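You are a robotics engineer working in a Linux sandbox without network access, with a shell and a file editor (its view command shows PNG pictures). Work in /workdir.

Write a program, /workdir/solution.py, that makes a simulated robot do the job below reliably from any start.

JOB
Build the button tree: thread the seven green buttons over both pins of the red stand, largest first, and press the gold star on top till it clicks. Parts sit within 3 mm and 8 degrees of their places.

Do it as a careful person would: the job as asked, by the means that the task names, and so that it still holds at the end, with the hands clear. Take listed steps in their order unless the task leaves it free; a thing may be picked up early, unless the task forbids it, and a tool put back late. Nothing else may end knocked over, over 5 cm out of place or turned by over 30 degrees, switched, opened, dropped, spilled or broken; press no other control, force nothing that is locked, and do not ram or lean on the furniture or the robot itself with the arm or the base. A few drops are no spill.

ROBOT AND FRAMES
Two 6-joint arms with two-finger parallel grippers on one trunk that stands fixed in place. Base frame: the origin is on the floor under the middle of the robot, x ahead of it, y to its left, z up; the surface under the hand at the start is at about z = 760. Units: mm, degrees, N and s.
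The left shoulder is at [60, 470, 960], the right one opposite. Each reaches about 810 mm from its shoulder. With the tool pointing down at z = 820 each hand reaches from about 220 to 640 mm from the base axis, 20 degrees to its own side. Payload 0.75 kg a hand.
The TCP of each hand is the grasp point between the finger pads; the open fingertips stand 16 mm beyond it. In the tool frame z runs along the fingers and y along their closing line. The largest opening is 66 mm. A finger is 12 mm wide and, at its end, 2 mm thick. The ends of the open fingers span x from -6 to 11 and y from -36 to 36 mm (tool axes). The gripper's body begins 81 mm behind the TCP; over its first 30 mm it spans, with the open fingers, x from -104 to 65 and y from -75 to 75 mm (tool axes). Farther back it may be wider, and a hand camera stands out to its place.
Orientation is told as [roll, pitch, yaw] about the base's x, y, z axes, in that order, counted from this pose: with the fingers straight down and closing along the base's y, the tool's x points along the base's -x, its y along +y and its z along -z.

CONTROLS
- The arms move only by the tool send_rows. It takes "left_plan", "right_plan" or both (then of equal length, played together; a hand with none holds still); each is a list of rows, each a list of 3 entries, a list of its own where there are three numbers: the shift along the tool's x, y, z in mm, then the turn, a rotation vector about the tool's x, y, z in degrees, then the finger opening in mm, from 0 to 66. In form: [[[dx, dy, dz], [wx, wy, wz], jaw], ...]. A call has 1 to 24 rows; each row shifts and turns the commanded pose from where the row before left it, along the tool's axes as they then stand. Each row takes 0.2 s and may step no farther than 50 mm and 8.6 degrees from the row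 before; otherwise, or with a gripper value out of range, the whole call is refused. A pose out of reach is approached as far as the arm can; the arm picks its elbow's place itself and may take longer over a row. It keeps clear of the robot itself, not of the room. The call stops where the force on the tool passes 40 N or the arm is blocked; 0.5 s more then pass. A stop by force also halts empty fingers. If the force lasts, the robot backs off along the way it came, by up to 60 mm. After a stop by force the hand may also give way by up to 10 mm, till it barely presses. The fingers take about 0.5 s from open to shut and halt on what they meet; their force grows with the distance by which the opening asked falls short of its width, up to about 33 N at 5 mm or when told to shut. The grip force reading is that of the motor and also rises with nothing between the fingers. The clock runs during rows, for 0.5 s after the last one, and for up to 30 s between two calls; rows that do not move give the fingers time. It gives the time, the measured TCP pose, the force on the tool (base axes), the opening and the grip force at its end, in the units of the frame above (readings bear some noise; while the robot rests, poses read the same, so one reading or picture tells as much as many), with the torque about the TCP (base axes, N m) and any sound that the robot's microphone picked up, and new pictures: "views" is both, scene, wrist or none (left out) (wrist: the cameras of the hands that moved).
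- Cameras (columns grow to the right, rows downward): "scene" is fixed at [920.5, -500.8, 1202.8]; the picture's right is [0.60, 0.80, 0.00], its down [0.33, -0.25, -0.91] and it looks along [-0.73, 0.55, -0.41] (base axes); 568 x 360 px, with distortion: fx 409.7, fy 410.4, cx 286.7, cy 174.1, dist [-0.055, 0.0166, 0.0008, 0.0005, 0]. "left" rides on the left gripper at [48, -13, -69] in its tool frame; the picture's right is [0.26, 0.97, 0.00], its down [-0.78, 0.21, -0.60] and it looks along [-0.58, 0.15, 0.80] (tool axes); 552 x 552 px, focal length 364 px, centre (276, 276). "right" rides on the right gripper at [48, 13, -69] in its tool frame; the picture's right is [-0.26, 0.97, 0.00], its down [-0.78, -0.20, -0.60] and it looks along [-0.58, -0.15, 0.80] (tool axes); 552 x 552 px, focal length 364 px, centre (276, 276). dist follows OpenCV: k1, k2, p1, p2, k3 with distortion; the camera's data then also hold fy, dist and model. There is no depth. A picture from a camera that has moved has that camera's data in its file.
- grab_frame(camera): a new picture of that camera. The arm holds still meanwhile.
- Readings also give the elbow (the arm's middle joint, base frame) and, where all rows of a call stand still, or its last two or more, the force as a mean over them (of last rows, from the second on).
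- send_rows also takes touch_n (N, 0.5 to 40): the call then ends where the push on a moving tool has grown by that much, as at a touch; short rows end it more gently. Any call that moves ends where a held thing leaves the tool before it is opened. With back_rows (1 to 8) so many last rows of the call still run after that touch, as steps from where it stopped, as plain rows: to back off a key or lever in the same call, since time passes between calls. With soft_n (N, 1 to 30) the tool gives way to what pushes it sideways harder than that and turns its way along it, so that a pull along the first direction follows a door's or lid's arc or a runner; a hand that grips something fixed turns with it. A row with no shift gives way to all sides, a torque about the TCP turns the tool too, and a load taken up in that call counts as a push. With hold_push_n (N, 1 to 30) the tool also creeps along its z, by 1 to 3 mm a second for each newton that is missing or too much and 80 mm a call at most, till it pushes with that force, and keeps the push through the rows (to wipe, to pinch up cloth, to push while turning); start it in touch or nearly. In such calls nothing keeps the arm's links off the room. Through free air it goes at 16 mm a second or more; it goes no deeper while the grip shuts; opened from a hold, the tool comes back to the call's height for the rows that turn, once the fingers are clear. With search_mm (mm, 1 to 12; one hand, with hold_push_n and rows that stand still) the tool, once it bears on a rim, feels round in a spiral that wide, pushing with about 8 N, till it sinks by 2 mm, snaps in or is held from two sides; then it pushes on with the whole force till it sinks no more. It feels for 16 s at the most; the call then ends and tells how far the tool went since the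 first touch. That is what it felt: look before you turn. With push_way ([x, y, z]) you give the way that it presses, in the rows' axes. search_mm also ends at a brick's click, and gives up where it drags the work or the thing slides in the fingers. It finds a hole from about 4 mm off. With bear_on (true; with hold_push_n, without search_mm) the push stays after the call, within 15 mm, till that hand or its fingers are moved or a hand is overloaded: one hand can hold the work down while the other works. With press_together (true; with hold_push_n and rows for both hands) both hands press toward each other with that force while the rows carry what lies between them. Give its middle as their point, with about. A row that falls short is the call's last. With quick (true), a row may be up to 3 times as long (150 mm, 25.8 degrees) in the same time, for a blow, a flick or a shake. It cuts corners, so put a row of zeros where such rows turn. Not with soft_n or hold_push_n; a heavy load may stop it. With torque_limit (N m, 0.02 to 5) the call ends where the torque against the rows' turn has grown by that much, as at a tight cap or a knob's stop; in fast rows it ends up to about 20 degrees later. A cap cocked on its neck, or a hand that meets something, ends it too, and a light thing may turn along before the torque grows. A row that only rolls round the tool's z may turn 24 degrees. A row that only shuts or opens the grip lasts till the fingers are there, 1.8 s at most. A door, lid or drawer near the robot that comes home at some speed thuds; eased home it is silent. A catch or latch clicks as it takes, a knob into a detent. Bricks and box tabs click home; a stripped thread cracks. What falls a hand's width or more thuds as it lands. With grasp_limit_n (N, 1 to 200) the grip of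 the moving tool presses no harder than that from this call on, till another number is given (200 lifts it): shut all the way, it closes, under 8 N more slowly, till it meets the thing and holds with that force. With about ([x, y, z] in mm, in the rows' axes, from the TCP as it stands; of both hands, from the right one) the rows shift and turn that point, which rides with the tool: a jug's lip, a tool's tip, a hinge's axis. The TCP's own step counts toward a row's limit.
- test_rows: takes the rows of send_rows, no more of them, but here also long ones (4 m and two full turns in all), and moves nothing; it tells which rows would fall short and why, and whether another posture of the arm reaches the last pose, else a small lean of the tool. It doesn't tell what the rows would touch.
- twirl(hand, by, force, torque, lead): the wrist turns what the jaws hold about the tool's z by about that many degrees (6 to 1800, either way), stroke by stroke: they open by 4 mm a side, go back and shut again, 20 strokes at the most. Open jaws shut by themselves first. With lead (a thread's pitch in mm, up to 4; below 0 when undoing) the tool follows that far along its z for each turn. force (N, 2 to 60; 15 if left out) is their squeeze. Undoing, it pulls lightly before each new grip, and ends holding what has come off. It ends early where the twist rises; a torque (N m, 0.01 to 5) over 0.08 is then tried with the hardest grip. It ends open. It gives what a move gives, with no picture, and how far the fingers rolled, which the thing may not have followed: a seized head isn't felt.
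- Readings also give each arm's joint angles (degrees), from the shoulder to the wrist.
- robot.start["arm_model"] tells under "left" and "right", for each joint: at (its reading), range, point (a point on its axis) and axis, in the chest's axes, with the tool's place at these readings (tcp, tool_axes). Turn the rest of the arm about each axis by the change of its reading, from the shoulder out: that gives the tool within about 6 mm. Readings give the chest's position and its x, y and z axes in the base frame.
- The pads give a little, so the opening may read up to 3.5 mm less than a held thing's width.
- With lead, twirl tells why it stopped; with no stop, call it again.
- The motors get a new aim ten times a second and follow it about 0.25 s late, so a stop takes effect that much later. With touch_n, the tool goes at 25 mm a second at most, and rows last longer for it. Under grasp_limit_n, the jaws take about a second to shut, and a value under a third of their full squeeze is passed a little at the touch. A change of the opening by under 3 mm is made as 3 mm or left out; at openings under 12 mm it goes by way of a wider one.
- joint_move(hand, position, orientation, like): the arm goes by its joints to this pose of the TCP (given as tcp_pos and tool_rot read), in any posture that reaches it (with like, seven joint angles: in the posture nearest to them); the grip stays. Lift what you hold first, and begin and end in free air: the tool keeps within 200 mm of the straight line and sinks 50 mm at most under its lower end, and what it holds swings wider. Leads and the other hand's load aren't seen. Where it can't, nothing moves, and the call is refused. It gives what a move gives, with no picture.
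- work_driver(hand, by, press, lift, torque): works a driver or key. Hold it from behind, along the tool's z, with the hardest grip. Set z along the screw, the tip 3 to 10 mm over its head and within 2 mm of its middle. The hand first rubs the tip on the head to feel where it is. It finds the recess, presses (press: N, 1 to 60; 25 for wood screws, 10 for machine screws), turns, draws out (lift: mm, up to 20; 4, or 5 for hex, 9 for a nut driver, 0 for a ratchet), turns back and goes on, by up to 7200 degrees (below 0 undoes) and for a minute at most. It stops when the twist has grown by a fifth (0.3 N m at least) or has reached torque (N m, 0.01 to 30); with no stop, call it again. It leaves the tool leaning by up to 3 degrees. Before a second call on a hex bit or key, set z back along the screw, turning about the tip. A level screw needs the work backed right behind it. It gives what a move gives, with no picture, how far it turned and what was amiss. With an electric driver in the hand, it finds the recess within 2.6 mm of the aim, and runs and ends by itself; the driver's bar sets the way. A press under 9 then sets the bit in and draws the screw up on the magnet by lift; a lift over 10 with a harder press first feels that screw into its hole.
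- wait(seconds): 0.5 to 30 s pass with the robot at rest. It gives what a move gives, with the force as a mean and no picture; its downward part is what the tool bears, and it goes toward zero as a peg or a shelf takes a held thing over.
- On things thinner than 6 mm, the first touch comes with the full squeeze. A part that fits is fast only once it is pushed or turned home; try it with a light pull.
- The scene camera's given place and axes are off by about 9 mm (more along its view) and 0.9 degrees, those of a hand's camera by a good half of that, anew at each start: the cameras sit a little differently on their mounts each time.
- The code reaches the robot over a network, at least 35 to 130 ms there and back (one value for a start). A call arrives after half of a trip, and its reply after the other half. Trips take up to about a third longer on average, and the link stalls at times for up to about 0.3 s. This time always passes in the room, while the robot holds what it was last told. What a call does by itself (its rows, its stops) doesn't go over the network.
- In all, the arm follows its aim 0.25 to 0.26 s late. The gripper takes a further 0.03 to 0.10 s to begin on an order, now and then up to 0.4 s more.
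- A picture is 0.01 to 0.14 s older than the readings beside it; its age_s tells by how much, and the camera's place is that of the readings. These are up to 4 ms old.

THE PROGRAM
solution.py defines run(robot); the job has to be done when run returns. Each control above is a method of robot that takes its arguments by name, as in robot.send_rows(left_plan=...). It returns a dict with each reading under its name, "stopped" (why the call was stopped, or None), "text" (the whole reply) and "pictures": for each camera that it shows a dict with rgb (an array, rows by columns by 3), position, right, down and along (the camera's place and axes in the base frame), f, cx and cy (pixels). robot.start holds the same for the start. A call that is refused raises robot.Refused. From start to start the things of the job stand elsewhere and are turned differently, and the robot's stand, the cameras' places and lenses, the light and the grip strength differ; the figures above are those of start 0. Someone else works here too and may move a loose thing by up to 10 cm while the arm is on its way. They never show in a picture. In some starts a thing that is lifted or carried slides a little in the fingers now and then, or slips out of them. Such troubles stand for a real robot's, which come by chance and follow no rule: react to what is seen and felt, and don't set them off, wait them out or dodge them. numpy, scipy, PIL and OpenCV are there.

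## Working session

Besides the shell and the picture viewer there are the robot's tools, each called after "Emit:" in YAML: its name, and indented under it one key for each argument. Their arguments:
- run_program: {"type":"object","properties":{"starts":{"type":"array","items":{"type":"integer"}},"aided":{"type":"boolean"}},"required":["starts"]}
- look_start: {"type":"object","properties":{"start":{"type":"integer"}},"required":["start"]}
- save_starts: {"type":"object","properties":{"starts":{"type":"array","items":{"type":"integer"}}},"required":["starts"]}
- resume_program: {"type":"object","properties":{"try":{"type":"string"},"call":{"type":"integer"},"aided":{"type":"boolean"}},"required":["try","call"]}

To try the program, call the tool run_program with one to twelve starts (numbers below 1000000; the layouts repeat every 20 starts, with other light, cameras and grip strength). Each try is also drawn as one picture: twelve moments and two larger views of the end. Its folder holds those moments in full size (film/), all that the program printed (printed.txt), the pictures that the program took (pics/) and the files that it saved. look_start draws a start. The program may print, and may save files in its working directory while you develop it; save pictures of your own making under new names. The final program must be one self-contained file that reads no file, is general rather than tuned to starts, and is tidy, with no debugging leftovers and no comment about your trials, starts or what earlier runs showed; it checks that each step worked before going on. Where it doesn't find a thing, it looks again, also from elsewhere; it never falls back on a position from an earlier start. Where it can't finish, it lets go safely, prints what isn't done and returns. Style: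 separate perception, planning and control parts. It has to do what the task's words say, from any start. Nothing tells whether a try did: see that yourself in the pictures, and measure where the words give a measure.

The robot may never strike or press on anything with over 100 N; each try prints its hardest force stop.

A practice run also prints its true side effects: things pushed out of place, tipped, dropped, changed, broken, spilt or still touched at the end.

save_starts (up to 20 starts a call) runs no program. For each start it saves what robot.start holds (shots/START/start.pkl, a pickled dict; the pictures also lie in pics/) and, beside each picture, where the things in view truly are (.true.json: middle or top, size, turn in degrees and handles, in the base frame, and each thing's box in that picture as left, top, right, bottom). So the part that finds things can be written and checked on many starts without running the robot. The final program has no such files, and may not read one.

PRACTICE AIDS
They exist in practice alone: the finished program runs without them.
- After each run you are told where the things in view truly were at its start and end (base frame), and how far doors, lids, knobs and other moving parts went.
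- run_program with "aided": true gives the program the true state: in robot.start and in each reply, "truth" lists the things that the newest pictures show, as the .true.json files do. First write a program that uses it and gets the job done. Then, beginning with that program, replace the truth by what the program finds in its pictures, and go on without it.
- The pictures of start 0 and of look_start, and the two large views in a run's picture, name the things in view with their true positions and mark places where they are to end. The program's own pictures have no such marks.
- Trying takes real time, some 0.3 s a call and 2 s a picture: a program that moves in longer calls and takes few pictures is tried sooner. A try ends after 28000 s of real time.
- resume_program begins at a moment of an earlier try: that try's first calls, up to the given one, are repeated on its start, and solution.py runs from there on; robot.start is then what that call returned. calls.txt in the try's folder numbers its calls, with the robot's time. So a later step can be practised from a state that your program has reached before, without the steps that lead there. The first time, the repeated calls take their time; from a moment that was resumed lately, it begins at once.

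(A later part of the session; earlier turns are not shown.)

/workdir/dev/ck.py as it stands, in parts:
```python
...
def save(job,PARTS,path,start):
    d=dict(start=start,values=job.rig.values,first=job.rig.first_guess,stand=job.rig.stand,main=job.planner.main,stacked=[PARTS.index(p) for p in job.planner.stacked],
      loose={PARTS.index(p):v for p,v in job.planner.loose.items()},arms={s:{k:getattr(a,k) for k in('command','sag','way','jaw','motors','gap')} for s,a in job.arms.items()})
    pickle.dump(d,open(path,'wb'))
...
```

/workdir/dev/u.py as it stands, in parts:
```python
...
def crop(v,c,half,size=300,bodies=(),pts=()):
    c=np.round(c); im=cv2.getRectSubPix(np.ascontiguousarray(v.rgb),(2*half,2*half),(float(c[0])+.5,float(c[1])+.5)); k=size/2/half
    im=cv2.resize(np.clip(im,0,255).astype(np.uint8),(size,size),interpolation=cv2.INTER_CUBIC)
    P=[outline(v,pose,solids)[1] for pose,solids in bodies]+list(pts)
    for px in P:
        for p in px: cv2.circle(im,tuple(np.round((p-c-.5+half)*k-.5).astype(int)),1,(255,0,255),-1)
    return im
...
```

View /workdir/dev/star_820014.png

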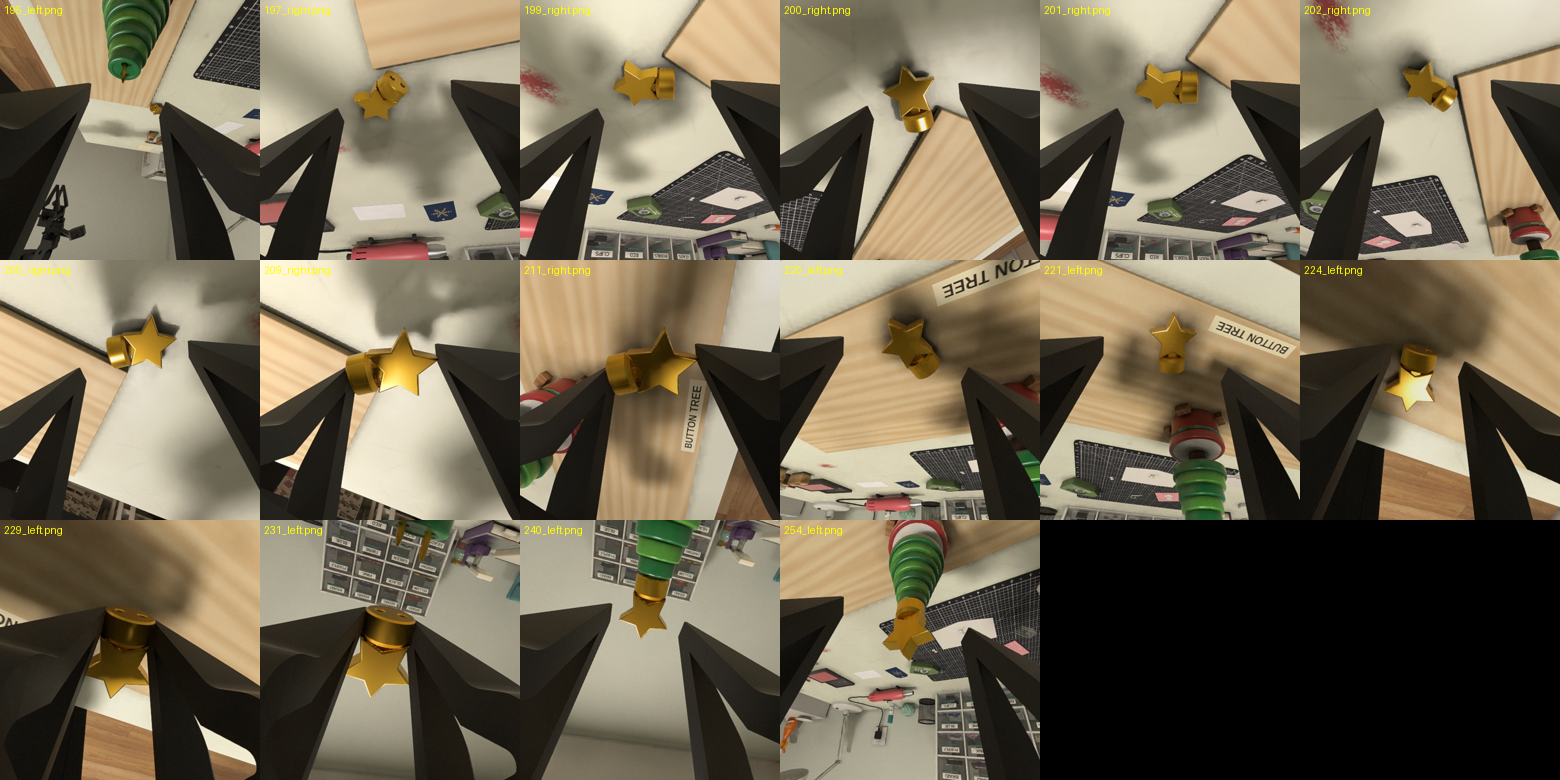

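Emit:
run_program:
  starts: [842200,853304,864408,875510,886612,897715,908817,919919]

```text
start 842200: the program ran to its end; ended at 447 s after 219 calls; force stops 0; side effects: none; picture: runs/034_start842200/film.png
truly, at the start (base frame, mm): jumbo button middle [423.0, 32.0, 774.0], turned -89.0 degrees; jumbo button middle [544.0, -188.0, 771.0], turned 97.0 degrees; jumbo button middle [350.0, -37.0, 774.0], turned 111.0 degrees; jumbo button middle [375.0, -306.0, 774.0], turned -64.0 degrees; jumbo button middle [392.0, 180.0, 774.0], turned -129.0 degrees; jumbo button middle [533.0, -34.0, 773.0], turned 106.0 degrees; jumbo button middle [342.0, -95.0, 774.0], turned -166.0 degrees; star topper middle [350.0, -178.0, 779.0], turned -154.0 degrees; tree stand middle [465.0, -100.0, 842.0], turned -90.0 degrees; button tree board middle [425.0, -100.0, 769.0], turned -90.0 degrees; foam square sheet middle [639.0, 80.0, 763.0], turned -73.0 degrees
truly, at the end (base frame, mm): jumbo button middle [464.0, -102.0, 840.0], turned -89.0 degrees; jumbo button middle [464.0, -102.0, 850.0], turned 91.0 degrees; jumbo button middle [464.0, -102.0, 860.0], turned 91.0 degrees; jumbo button middle [464.0, -102.0, 870.0], turned 91.0 degrees; jumbo button middle [464.0, -102.0, 880.0], turned 91.0 degrees; jumbo button middle [465.0, -101.0, 890.0], turned 91.0 degrees; jumbo button middle [465.0, -101.0, 900.0], turned -89.0 degrees; star topper middle [464.0, -101.0, 931.0], turned 89.0 degrees; snow stamp middle [585.0, -620.0, 773.0], turned -88.0 degrees; tree stand middle [464.0, -101.0, 842.0], turned -89.0 degrees; button tree board middle [425.0, -100.0, 769.0], turned -90.0 degrees
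Done: the seven buttons are threaded and the star has clicked home.

start 853304: the program ran to its end; ended at 446 s after 210 calls; force stops 0; side effects: none; picture: runs/034_start853304/film.png
truly, at the start (base frame, mm): jumbo button middle [509.0, -237.0, 774.0], turned 45.0 degrees; jumbo button middle [534.0, 7.0, 773.0], turned -142.0 degrees; jumbo button middle [507.0, 219.0, 771.0], turned 78.0 degrees; jumbo button middle [415.0, -376.0, 774.0], turned 168.0 degrees; jumbo button middle [345.0, -44.0, 774.0], turned -131.0 degrees; jumbo button middle [451.0, 51.0, 774.0], turned 3.0 degrees; jumbo button middle [408.0, -166.0, 774.0], turned -131.0 degrees; star topper middle [425.0, -247.0, 779.0], turned -136.0 degrees; tree stand middle [465.0, -100.0, 842.0], turned -90.0 degrees; button tree board middle [425.0, -100.0, 769.0], turned -90.0 degrees; foam square sheet middle [639.0, 80.0, 763.0], turned -73.0 degrees
truly, at the end (base frame, mm): jumbo button middle [463.0, -100.0, 840.0], turned 90.0 degrees; jumbo button middle [463.0, -100.0, 850.0], turned -90.0 degrees; jumbo button middle [463.0, -100.0, 860.0], turned -90.0 degrees; jumbo button middle [463.0, -100.0, 870.0], turned 90.0 degrees; jumbo button middle [463.0, -101.0, 880.0], turned -89.0 degrees; jumbo button middle [463.0, -101.0, 890.0], turned 91.0 degrees; jumbo button middle [463.0, -101.0, 900.0], turned -89.0 degrees; star topper middle [464.0, -100.0, 931.0], turned 90.0 degrees; snow stamp middle [585.0, -620.0, 773.0], turned -88.0 degrees; tree stand middle [464.0, -100.0, 842.0], turned -90.0 degrees; button tree board middle [425.0, -100.0, 769.0], turned -90.0 degrees; red card front middle [645.0, 515.0, 760.0], turned -87.0 degrees
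Done: the seven buttons are threaded and the star has clicked home.

start 864408: the program ran to its end; ended at 446 s after 211 calls; force stops 0; side effects: none; picture: runs/034_start864408/film.png
truly, at the start (base frame, mm): jumbo button middle [444.0, 104.0, 774.0], turned -145.0 degrees; jumbo button middle [289.0, -12.0, 774.0], turned 160.0 degrees; jumbo button middle [306.0, -107.0, 774.0], turned -173.0 degrees; jumbo button middle [381.0, -375.0, 770.0], turned 86.0 degrees; jumbo button middle [483.0, 217.0, 773.0], turned -50.0 degrees; jumbo button middle [362.0, 45.0, 774.0], turned 115.0 degrees; jumbo button middle [350.0, 113.0, 774.0], turned -16.0 degrees; star topper middle [323.0, -242.0, 779.0], turned 117.0 degrees; tree stand middle [415.0, -50.0, 842.0], turned -90.0 degrees; button tree board middle [375.0, -50.0, 769.0], turned -90.0 degrees; paper top hat middle [631.0, -49.0, 764.0], turned -3.0 degrees; white card scrap middle [645.0, -49.0, 762.0], its own corners [[615.0, 14.0, 762.0], [610.0, -113.0, 762.0], [683.0, -112.0, 762.0], [681.0, 15.0, 762.0]], 100% lying open; foam square sheet middle [589.0, 130.0, 763.0], turned -73.0 degrees; clear tape runner cap middle [678.0, 69.0, 768.0], turned 46.0 degrees; grid mat middle [702.0, -50.0, 761.0], turned -90.0 degrees
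truly, at the end (base frame, mm): jumbo button middle [414.0, -50.0, 840.0], turned -92.0 degrees; jumbo button middle [414.0, -50.0, 850.0], turned -92.0 degrees; jumbo button middle [414.0, -50.0, 860.0], turned -92.0 degrees; jumbo button middle [414.0, -50.0, 870.0], turned -92.0 degrees; jumbo button middle [414.0, -50.0, 880.0], turned 88.0 degrees; jumbo button middle [414.0, -50.0, 890.0], turned 88.0 degrees; jumbo button middle [414.0, -50.0, 900.0], turned -92.0 degrees; star topper middle [414.0, -50.0, 931.0], turned 83.0 degrees; snow stamp middle [535.0, -570.0, 773.0], turned -88.0 degrees; joy stamp middle [590.0, -545.0, 773.0], turned -85.0 degrees; noel stamp middle [585.0, -610.0, 773.0], turned -98.0 degrees
Done: the seven buttons are threaded and the star has clicked home.

start 875510: the program ran to its end; ended at 522 s after 243 calls; force stops 0; side effects: none; picture: runs/034_start875510/film.png
truly, at the start (base frame, mm): jumbo button middle [433.0, -51.0, 774.0], turned -49.0 degrees; jumbo button middle [329.0, 192.0, 774.0], turned -116.0 degrees; jumbo button middle [318.0, 72.0, 774.0], turned -78.0 degrees; jumbo button middle [271.0, -264.0, 773.0], turned 29.0 degrees; jumbo button middle [271.0, -107.0, 774.0], turned 13.0 degrees; jumbo button middle [394.0, -251.0, 774.0], turned 142.0 degrees; jumbo button middle [263.0, 7.0, 771.0], turned -39.0 degrees; star topper middle [465.0, -275.0, 775.0], turned -5.0 degrees; tree stand middle [415.0, 50.0, 842.0], turned -90.0 degrees; button tree board middle [375.0, 50.0, 769.0], turned -90.0 degrees; foam square sheet middle [589.0, 230.0, 763.0], turned -73.0 degrees; paper top hat middle [631.0, 51.0, 764.0], turned -3.0 degrees; white card scrap middle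 [645.0, 51.0, 762.0], its own corners [[615.0, 114.0, 762.0], [610.0, -13.0, 762.0], [683.0, -12.0, 762.0], [681.0, 115.0, 762.0]], 100% lying open
truly, at the end (base frame, mm): jumbo button middle [415.0, 53.0, 840.0], turned -91.0 degrees; jumbo button middle [415.0, 53.0, 850.0], turned 89.0 degrees; jumbo button middle [415.0, 53.0, 860.0], turned -91.0 degrees; jumbo button middle [415.0, 53.0, 870.0], turned -91.0 degrees; jumbo button middle [415.0, 53.0, 880.0], turned 89.0 degrees; jumbo button middle [415.0, 52.0, 890.0], turned -91.0 degrees; jumbo button middle [415.0, 52.0, 900.0], turned 90.0 degrees; star topper middle [415.0, 52.0, 931.0], turned 90.0 degrees; snow stamp middle [535.0, -470.0, 773.0], turned -88.0 degrees; joy stamp middle [590.0, -445.0, 773.0], turned -85.0 degrees; noel stamp middle [585.0, -510.0, 773.0], turned -98.0 degrees; wash brush middle [615.0, -593.0, 765.0], turned -90.0 degrees; tree stand middle [415.0, 52.0, 842.0], turned -91.0 degrees
Done: the seven buttons are threaded and the star has clicked home.

start 886612: the program ran to its end; ended at 448 s after 219 calls; force stops 0; side effects: none; picture: runs/034_start886612/film.png
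truly, at the start (base frame, mm): jumbo button middle [363.0, -235.0, 772.0], turned 22.0 degrees; jumbo button middle [425.0, 228.0, 774.0], turned -115.0 degrees; jumbo button middle [439.0, 140.0, 774.0], turned 40.0 degrees; jumbo button middle [361.0, -22.0, 771.0], turned -124.0 degrees; jumbo button middle [383.0, -118.0, 774.0], turned 113.0 degrees; jumbo button middle [445.0, -4.0, 774.0], turned -130.0 degrees; jumbo button middle [362.0, 201.0, 770.0], turned -92.0 degrees; star topper middle [434.0, -179.0, 779.0], turned -136.0 degrees; button tree board middle [475.0, 50.0, 769.0], turned -90.0 degrees; tree stand middle [515.0, 50.0, 842.0], turned -90.0 degrees
truly, at the end (base frame, mm): jumbo button middle [515.0, 51.0, 840.0], turned -90.0 degrees; jumbo button middle [515.0, 51.0, 850.0], turned -90.0 degrees; jumbo button middle [515.0, 51.0, 860.0], turned 90.0 degrees; jumbo button middle [515.0, 51.0, 870.0], turned -90.0 degrees; jumbo button middle [515.0, 51.0, 880.0], turned 90.0 degrees; jumbo button middle [515.0, 51.0, 890.0], turned -90.0 degrees; jumbo button middle [516.0, 50.0, 900.0], turned 84.0 degrees; star topper middle [515.0, 50.0, 931.0], turned 92.0 degrees; snow stamp middle [635.0, -470.0, 773.0], turned -88.0 degrees
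Trying again: the left arm was stopped (stopped in row 18 (left hand): the held thing left the tool).
Done: the seven buttons are threaded and the star has clicked home.

start 897715: the program ran to its end; ended at 489 s after 242 calls; force stops 0; side effects: none; picture: runs/034_start897715/film.png
truly, at the start (base frame, mm): jumbo button middle [408.0, -172.0, 774.0], turned -106.0 degrees; jumbo button middle [389.0, 76.0, 774.0], turned -33.0 degrees; jumbo button middle [422.0, -26.0, 774.0], turned -140.0 degrees; jumbo button middle [528.0, 28.0, 774.0], turned -167.0 degrees; jumbo button middle [480.0, 116.0, 774.0], turned 54.0 degrees; jumbo button middle [394.0, -285.0, 774.0], turned 115.0 degrees; jumbo button middle [499.0, 205.0, 774.0], turned 89.0 degrees; star topper middle [549.0, -354.0, 778.0], turned -62.0 degrees; tree stand middle [515.0, -50.0, 842.0], turned -90.0 degrees; button tree board middle [475.0, -50.0, 769.0], turned -90.0 degrees; foam square sheet middle [689.0, 130.0, 763.0], turned -73.0 degrees
truly, at the end (base frame, mm): jumbo button middle [513.0, -49.0, 840.0], turned 91.0 degrees; jumbo button middle [513.0, -49.0, 850.0], turned -89.0 degrees; jumbo button middle [513.0, -49.0, 860.0], turned -89.0 degrees; jumbo button middle [513.0, -49.0, 870.0], turned -89.0 degrees; jumbo button middle [513.0, -49.0, 880.0], turned -89.0 degrees; jumbo button middle [513.0, -50.0, 890.0], turned -86.0 degrees; jumbo button middle [513.0, -50.0, 900.0], turned -89.0 degrees; star topper middle [514.0, -49.0, 931.0], turned 92.0 degrees; snow stamp middle [635.0, -570.0, 773.0], turned -88.0 degrees
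Done: the seven buttons are threaded and the star has clicked home.

start 908817: the program ran to its end; ended at 463 s after 223 calls; force stops 0; side effects: none; picture: runs/034_start908817/film.png
truly, at the start (base frame, mm): jumbo button middle [461.0, -214.0, 774.0], turned 13.0 degrees; jumbo button middle [453.0, 262.0, 774.0], turned 25.0 degrees; jumbo button middle [321.0, 113.0, 774.0], turned 102.0 degrees; jumbo button middle [258.0, -77.0, 771.0], turned 29.0 degrees; jumbo button middle [489.0, 49.0, 771.0], turned -106.0 degrees; jumbo button middle [296.0, 38.0, 774.0], turned 141.0 degrees; jumbo button middle [331.0, -61.0, 774.0], turned 132.0 degrees; star topper middle [248.0, -136.0, 770.0], turned -176.0 degrees; tree stand middle [415.0, -50.0, 842.0], turned -90.0 degrees; button tree board middle [375.0, -50.0, 769.0], turned -90.0 degrees; paper top hat middle [631.0, -48.0, 764.0], turned -3.0 degrees; white card scrap middle [645.0, -49.0, 762.0], its own corners [[615.0, 15.0, 762.0], [610.0, -113.0, 762.0], [683.0, -112.0, 762.0], [681.0, 15.0, 762.0]], 100% lying open
truly, at the end (base frame, mm): jumbo button middle [415.0, -51.0, 840.0], turned 91.0 degrees; jumbo button middle [415.0, -51.0, 850.0], turned -89.0 degrees; jumbo button middle [415.0, -51.0, 860.0], turned 91.0 degrees; jumbo button middle [415.0, -51.0, 870.0], turned -89.0 degrees; jumbo button middle [415.0, -51.0, 880.0], turned -89.0 degrees; jumbo button middle [415.0, -51.0, 890.0], turned 91.0 degrees; jumbo button middle [415.0, -51.0, 900.0], turned -89.0 degrees; star topper middle [414.0, -51.0, 931.0], turned 96.0 degrees; snow stamp middle [535.0, -570.0, 773.0], turned -88.0 degrees; joy stamp middle [590.0, -545.0, 773.0], turned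 -85.0 degrees; noel stamp middle [585.0, -610.0, 773.0], turned -98.0 degrees; tree stand middle [414.0, -51.0, 842.0], turned -89.0 degrees
Done: the seven buttons are threaded and the star has clicked home.

start 919919: the program ran to its end; ended at 453 s after 216 calls; force stops 0; side effects: none; picture: runs/034_start919919/film.png
truly, at the start (base frame, mm): jumbo button middle [292.0, -188.0, 774.0], turned -5.0 degrees; jumbo button middle [484.0, 65.0, 773.0], turned 77.0 degrees; jumbo button middle [395.0, 138.0, 774.0], turned -158.0 degrees; jumbo button middle [315.0, -93.0, 774.0], turned 168.0 degrees; jumbo button middle [273.0, 60.0, 774.0], turned -77.0 degrees; jumbo button middle [392.0, -400.0, 774.0], turned 118.0 degrees; jumbo button middle [307.0, -30.0, 774.0], turned -34.0 degrees; star topper middle [448.0, -46.0, 779.0], turned -132.0 degrees; tree stand middle [415.0, -150.0, 842.0], turned -90.0 degrees; button tree board middle [375.0, -150.0, 769.0], turned -90.0 degrees; paper top hat middle [631.0, -148.0, 764.0], turned -3.0 degrees; white card scrap middle [645.0, -149.0, 762.0], its own corners [[615.0, -85.0, 762.0], [610.0, -213.0, 762.0], [683.0, -212.0, 762.0], [681.0, -85.0, 762.0]], 100% lying open; foam square sheet middle [589.0, 30.0, 763.0], turned -73.0 degrees; grid mat middle [702.0, -150.0, 761.0], turned -90.0 degrees; clear tape runner cap middle [678.0, -31.0, 768.0], turned 46.0 degrees
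truly, at the end (base frame, mm): jumbo button middle [413.0, -150.0, 840.0], turned -89.0 degrees; jumbo button middle [413.0, -150.0, 850.0], turned -89.0 degrees; jumbo button middle [413.0, -150.0, 860.0], turned -89.0 degrees; jumbo button middle [413.0, -150.0, 870.0], turned -89.0 degrees; jumbo button middle [413.0, -150.0, 880.0], turned -89.0 degrees; jumbo button middle [413.0, -150.0, 890.0], turned 91.0 degrees; jumbo button middle [413.0, -150.0, 900.0], turned 91.0 degrees; star topper middle [413.0, -150.0, 931.0], turned 90.0 degrees; tree stand middle [413.0, -150.0, 842.0], turned -89.0 degrees; button tree board middle [375.0, -150.0, 769.0], turned -90.0 degrees; red card front middle [595.0, 465.0, 760.0], turned -87.0 degrees; snow stamp middle [535.0, -670.0, 773.0], turned -88.0 degrees; joy stamp middle [590.0, -645.0, 773.0], turned -85.0 degrees
Done: the seven buttons are threaded and the star has clicked home.
```

```bash
cd /workdir && md5sum solution.py dev/final.py runs/034_start886612/solution.py && python - <<'E'
from PIL import Image, ImageDraw
import glob, os, numpy as np, cv2
out=Image.new('RGB',(4*300,2*500))
for i,d in enumerate(sorted(glob.glob('runs/034_*'))):
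    im=Image.open(sorted(glob.glob(d+'/film/11_*.png'))[0]).convert('RGB')
    a=np.array(im).astype(int); h,w=a.shape[:2]
    g=((a[...,1]>a[...,0]+22)&(a[...,1]>a[...,2]+22)).astype(np.float32)
    g[:, :int(w*.4)]=0; g[:, int(w*.82):]=0; g[int(h*.75):]=0
    s=cv2.blur(g,(17,25)); y,x=np.unravel_index(s.argmax(),s.shape); r=h//10
    c=im.crop((x-r,y-int(r*1.8),x+r,y+int(r*1.53))).resize((300,500),Image.LANCZOS)
    ImageDraw.Draw(c).text((4,4),d[-6:],fill=(255,255,0)); out.paste(c,((i%4)*300,(i//4)*500))
out.save('dev/ends_034.png')
fs=sorted(glob.glob('runs/034_start886612/pics/*.png')); print(len(fs))
out=Image.new('RGB',(12*150,((len(fs)+11)//12)*150))
for i,f in enumerate(fs):
    im=Image.open(f).convert('RGB').resize((150,150)); ImageDraw.Draw(im).text((3,3),os.path.basename(f)[:-4],fill=(255,255,0)); out.paste(im,((i%12)*150,(i//12)*150))
out.save('dev/all_886612.png')
E
grep -v "send_rows$" runs/034_start886612/calls.txt | head -20 | cut -c1-160
```

```text
b7ea46d5fedf58c062c22a45a6838201  solution.py
b7ea46d5fedf58c062c22a45a6838201  dev/final.py
b7ea46d5fedf58c062c22a45a6838201  runs/034_start886612/solution.py
85
64 157.5 s joint_move
```

View /workdir/dev/ends_034.png

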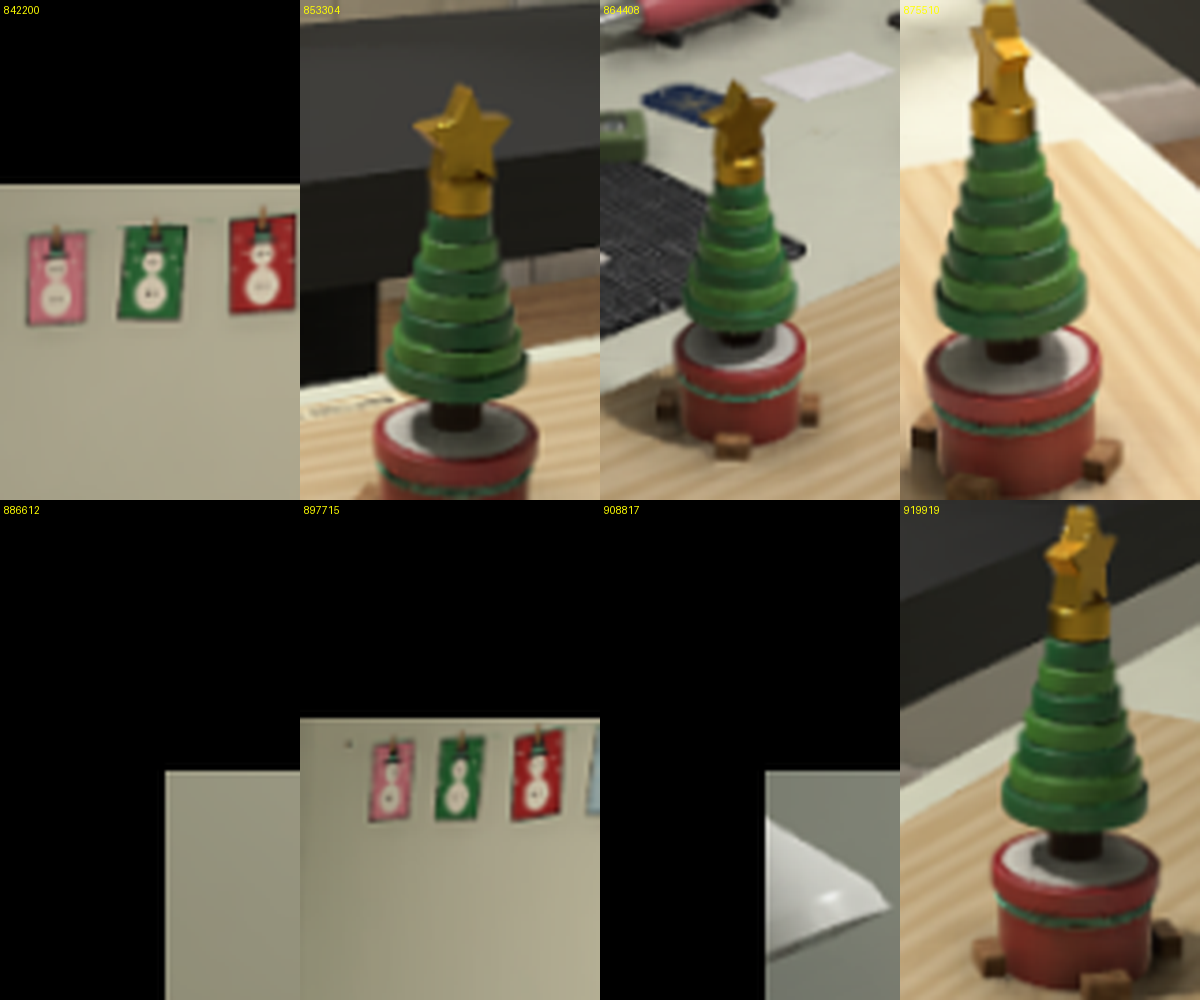

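View /workdir/dev/all_886612.png

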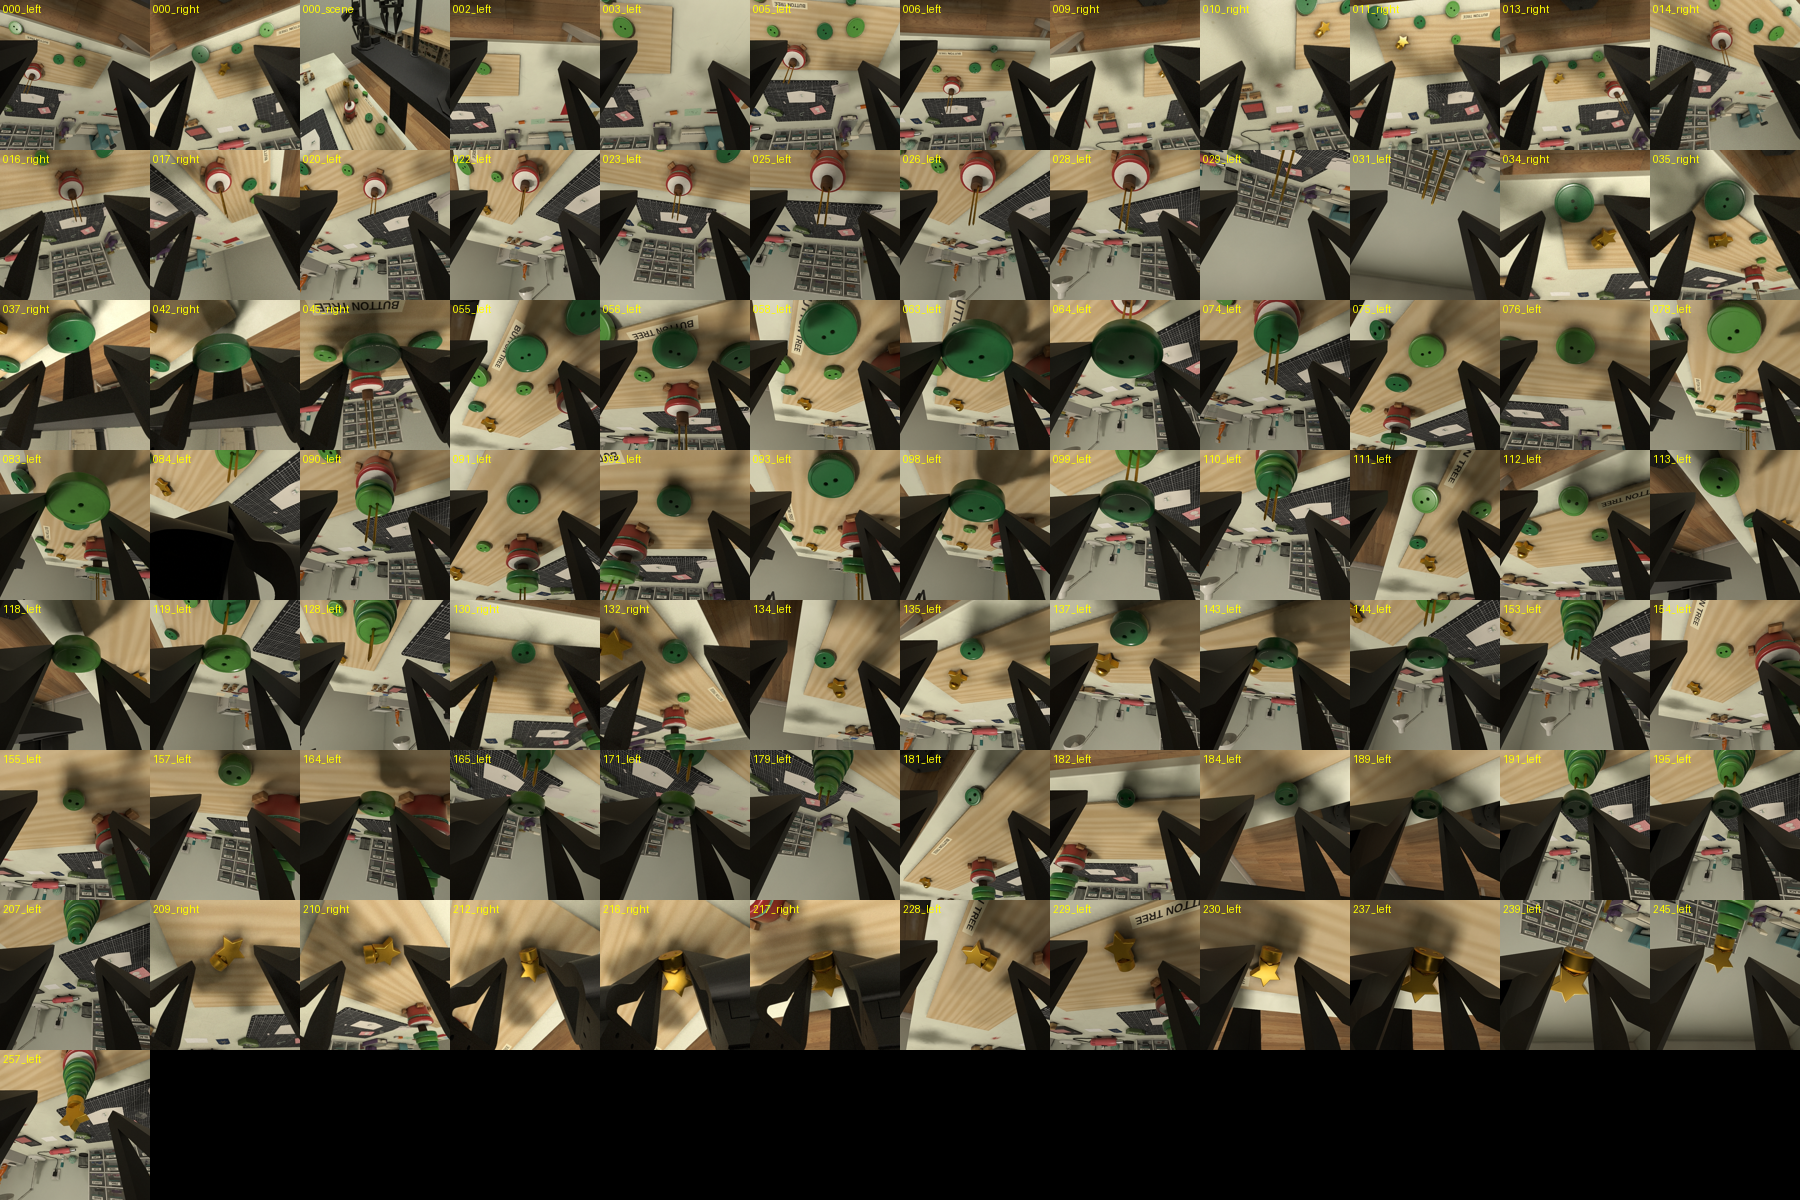

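```bash
cd /workdir && python - <<'E'
from PIL import Image, ImageDraw
import glob
out=Image.new('RGB',(1280,800))
for i,s in enumerate([842200,886612,897715,908817]):
    im=Image.open(sorted(glob.glob(f'runs/034_start{s}/film/11_*.png'))[0]).convert('RGB')
    ImageDraw.Draw(im).text((4,4),str(s),fill=(255,255,0)); out.paste(im,((i%2)*640,(i//2)*400))
out.save('dev/ends_034b.png')
out=Image.new('RGB',(3*552,552))
for i,n in enumerate(['083','084','090']):
    im=Image.open(f'runs/034_start886612/pics/{n}_left.png').convert('RGB'); ImageDraw.Draw(im).text((4,4),n,fill=(255,255,0)); out.paste(im,(i*552,0))
out.save('dev/slip_886612.png')
E
grep -n -i -E "trace|truth|open\(|pickle|TODO|debug|start [0-9]|trial|earlier run" solution.py | head; grep -n "^import\|^from" solution.py; grep -n "print(" solution.py | cut -c1-140
```

```text
10:import copy
11:import itertools
12:import re
13:from collections import namedtuple
15:import cv2
16:import numpy as np
17:from scipy.optimize import linear_sum_assignment
18:from scipy.spatial.transform import Rotation
1428:                print(f'Looking again: {setback}.')
1673:                print(f'Trying again: {setback}.')
1700:                print(f'Checking the star: {setback}.')
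1721:                print(f'While withdrawing: {setback}.')
1728:        print('Done: the seven buttons are threaded and the star has clicked home.')
1731:        print(f'Not done: {trouble}. Not on the tree: {", ".join(missing) or "nothing"}.')
```

View /workdir/dev/ends_034b.png

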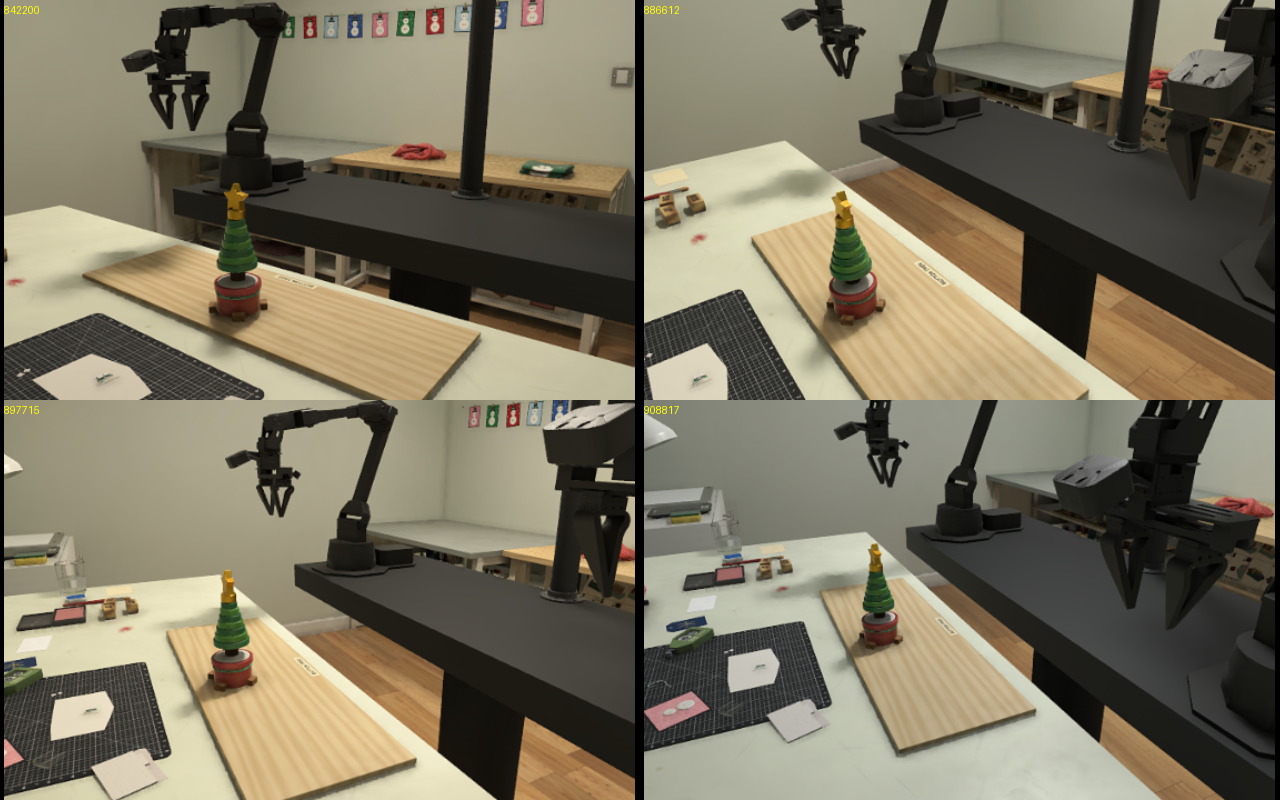

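View /workdir/dev/slip_886612.png

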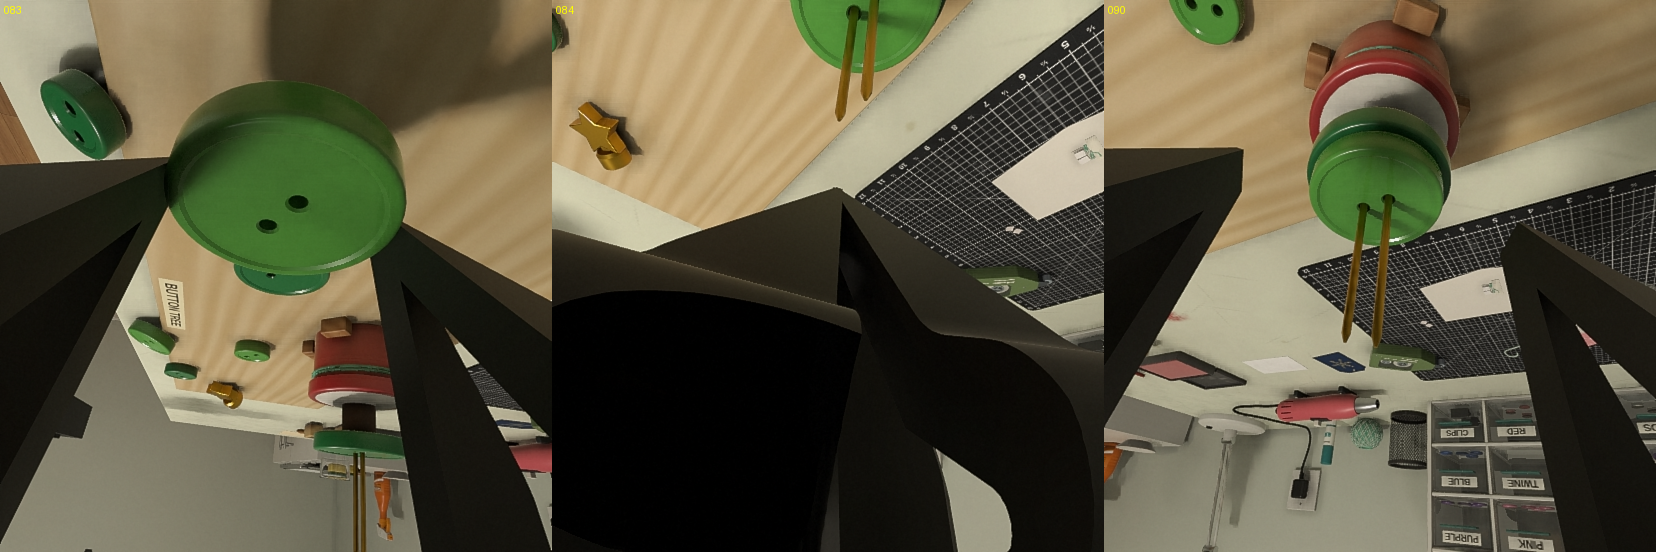

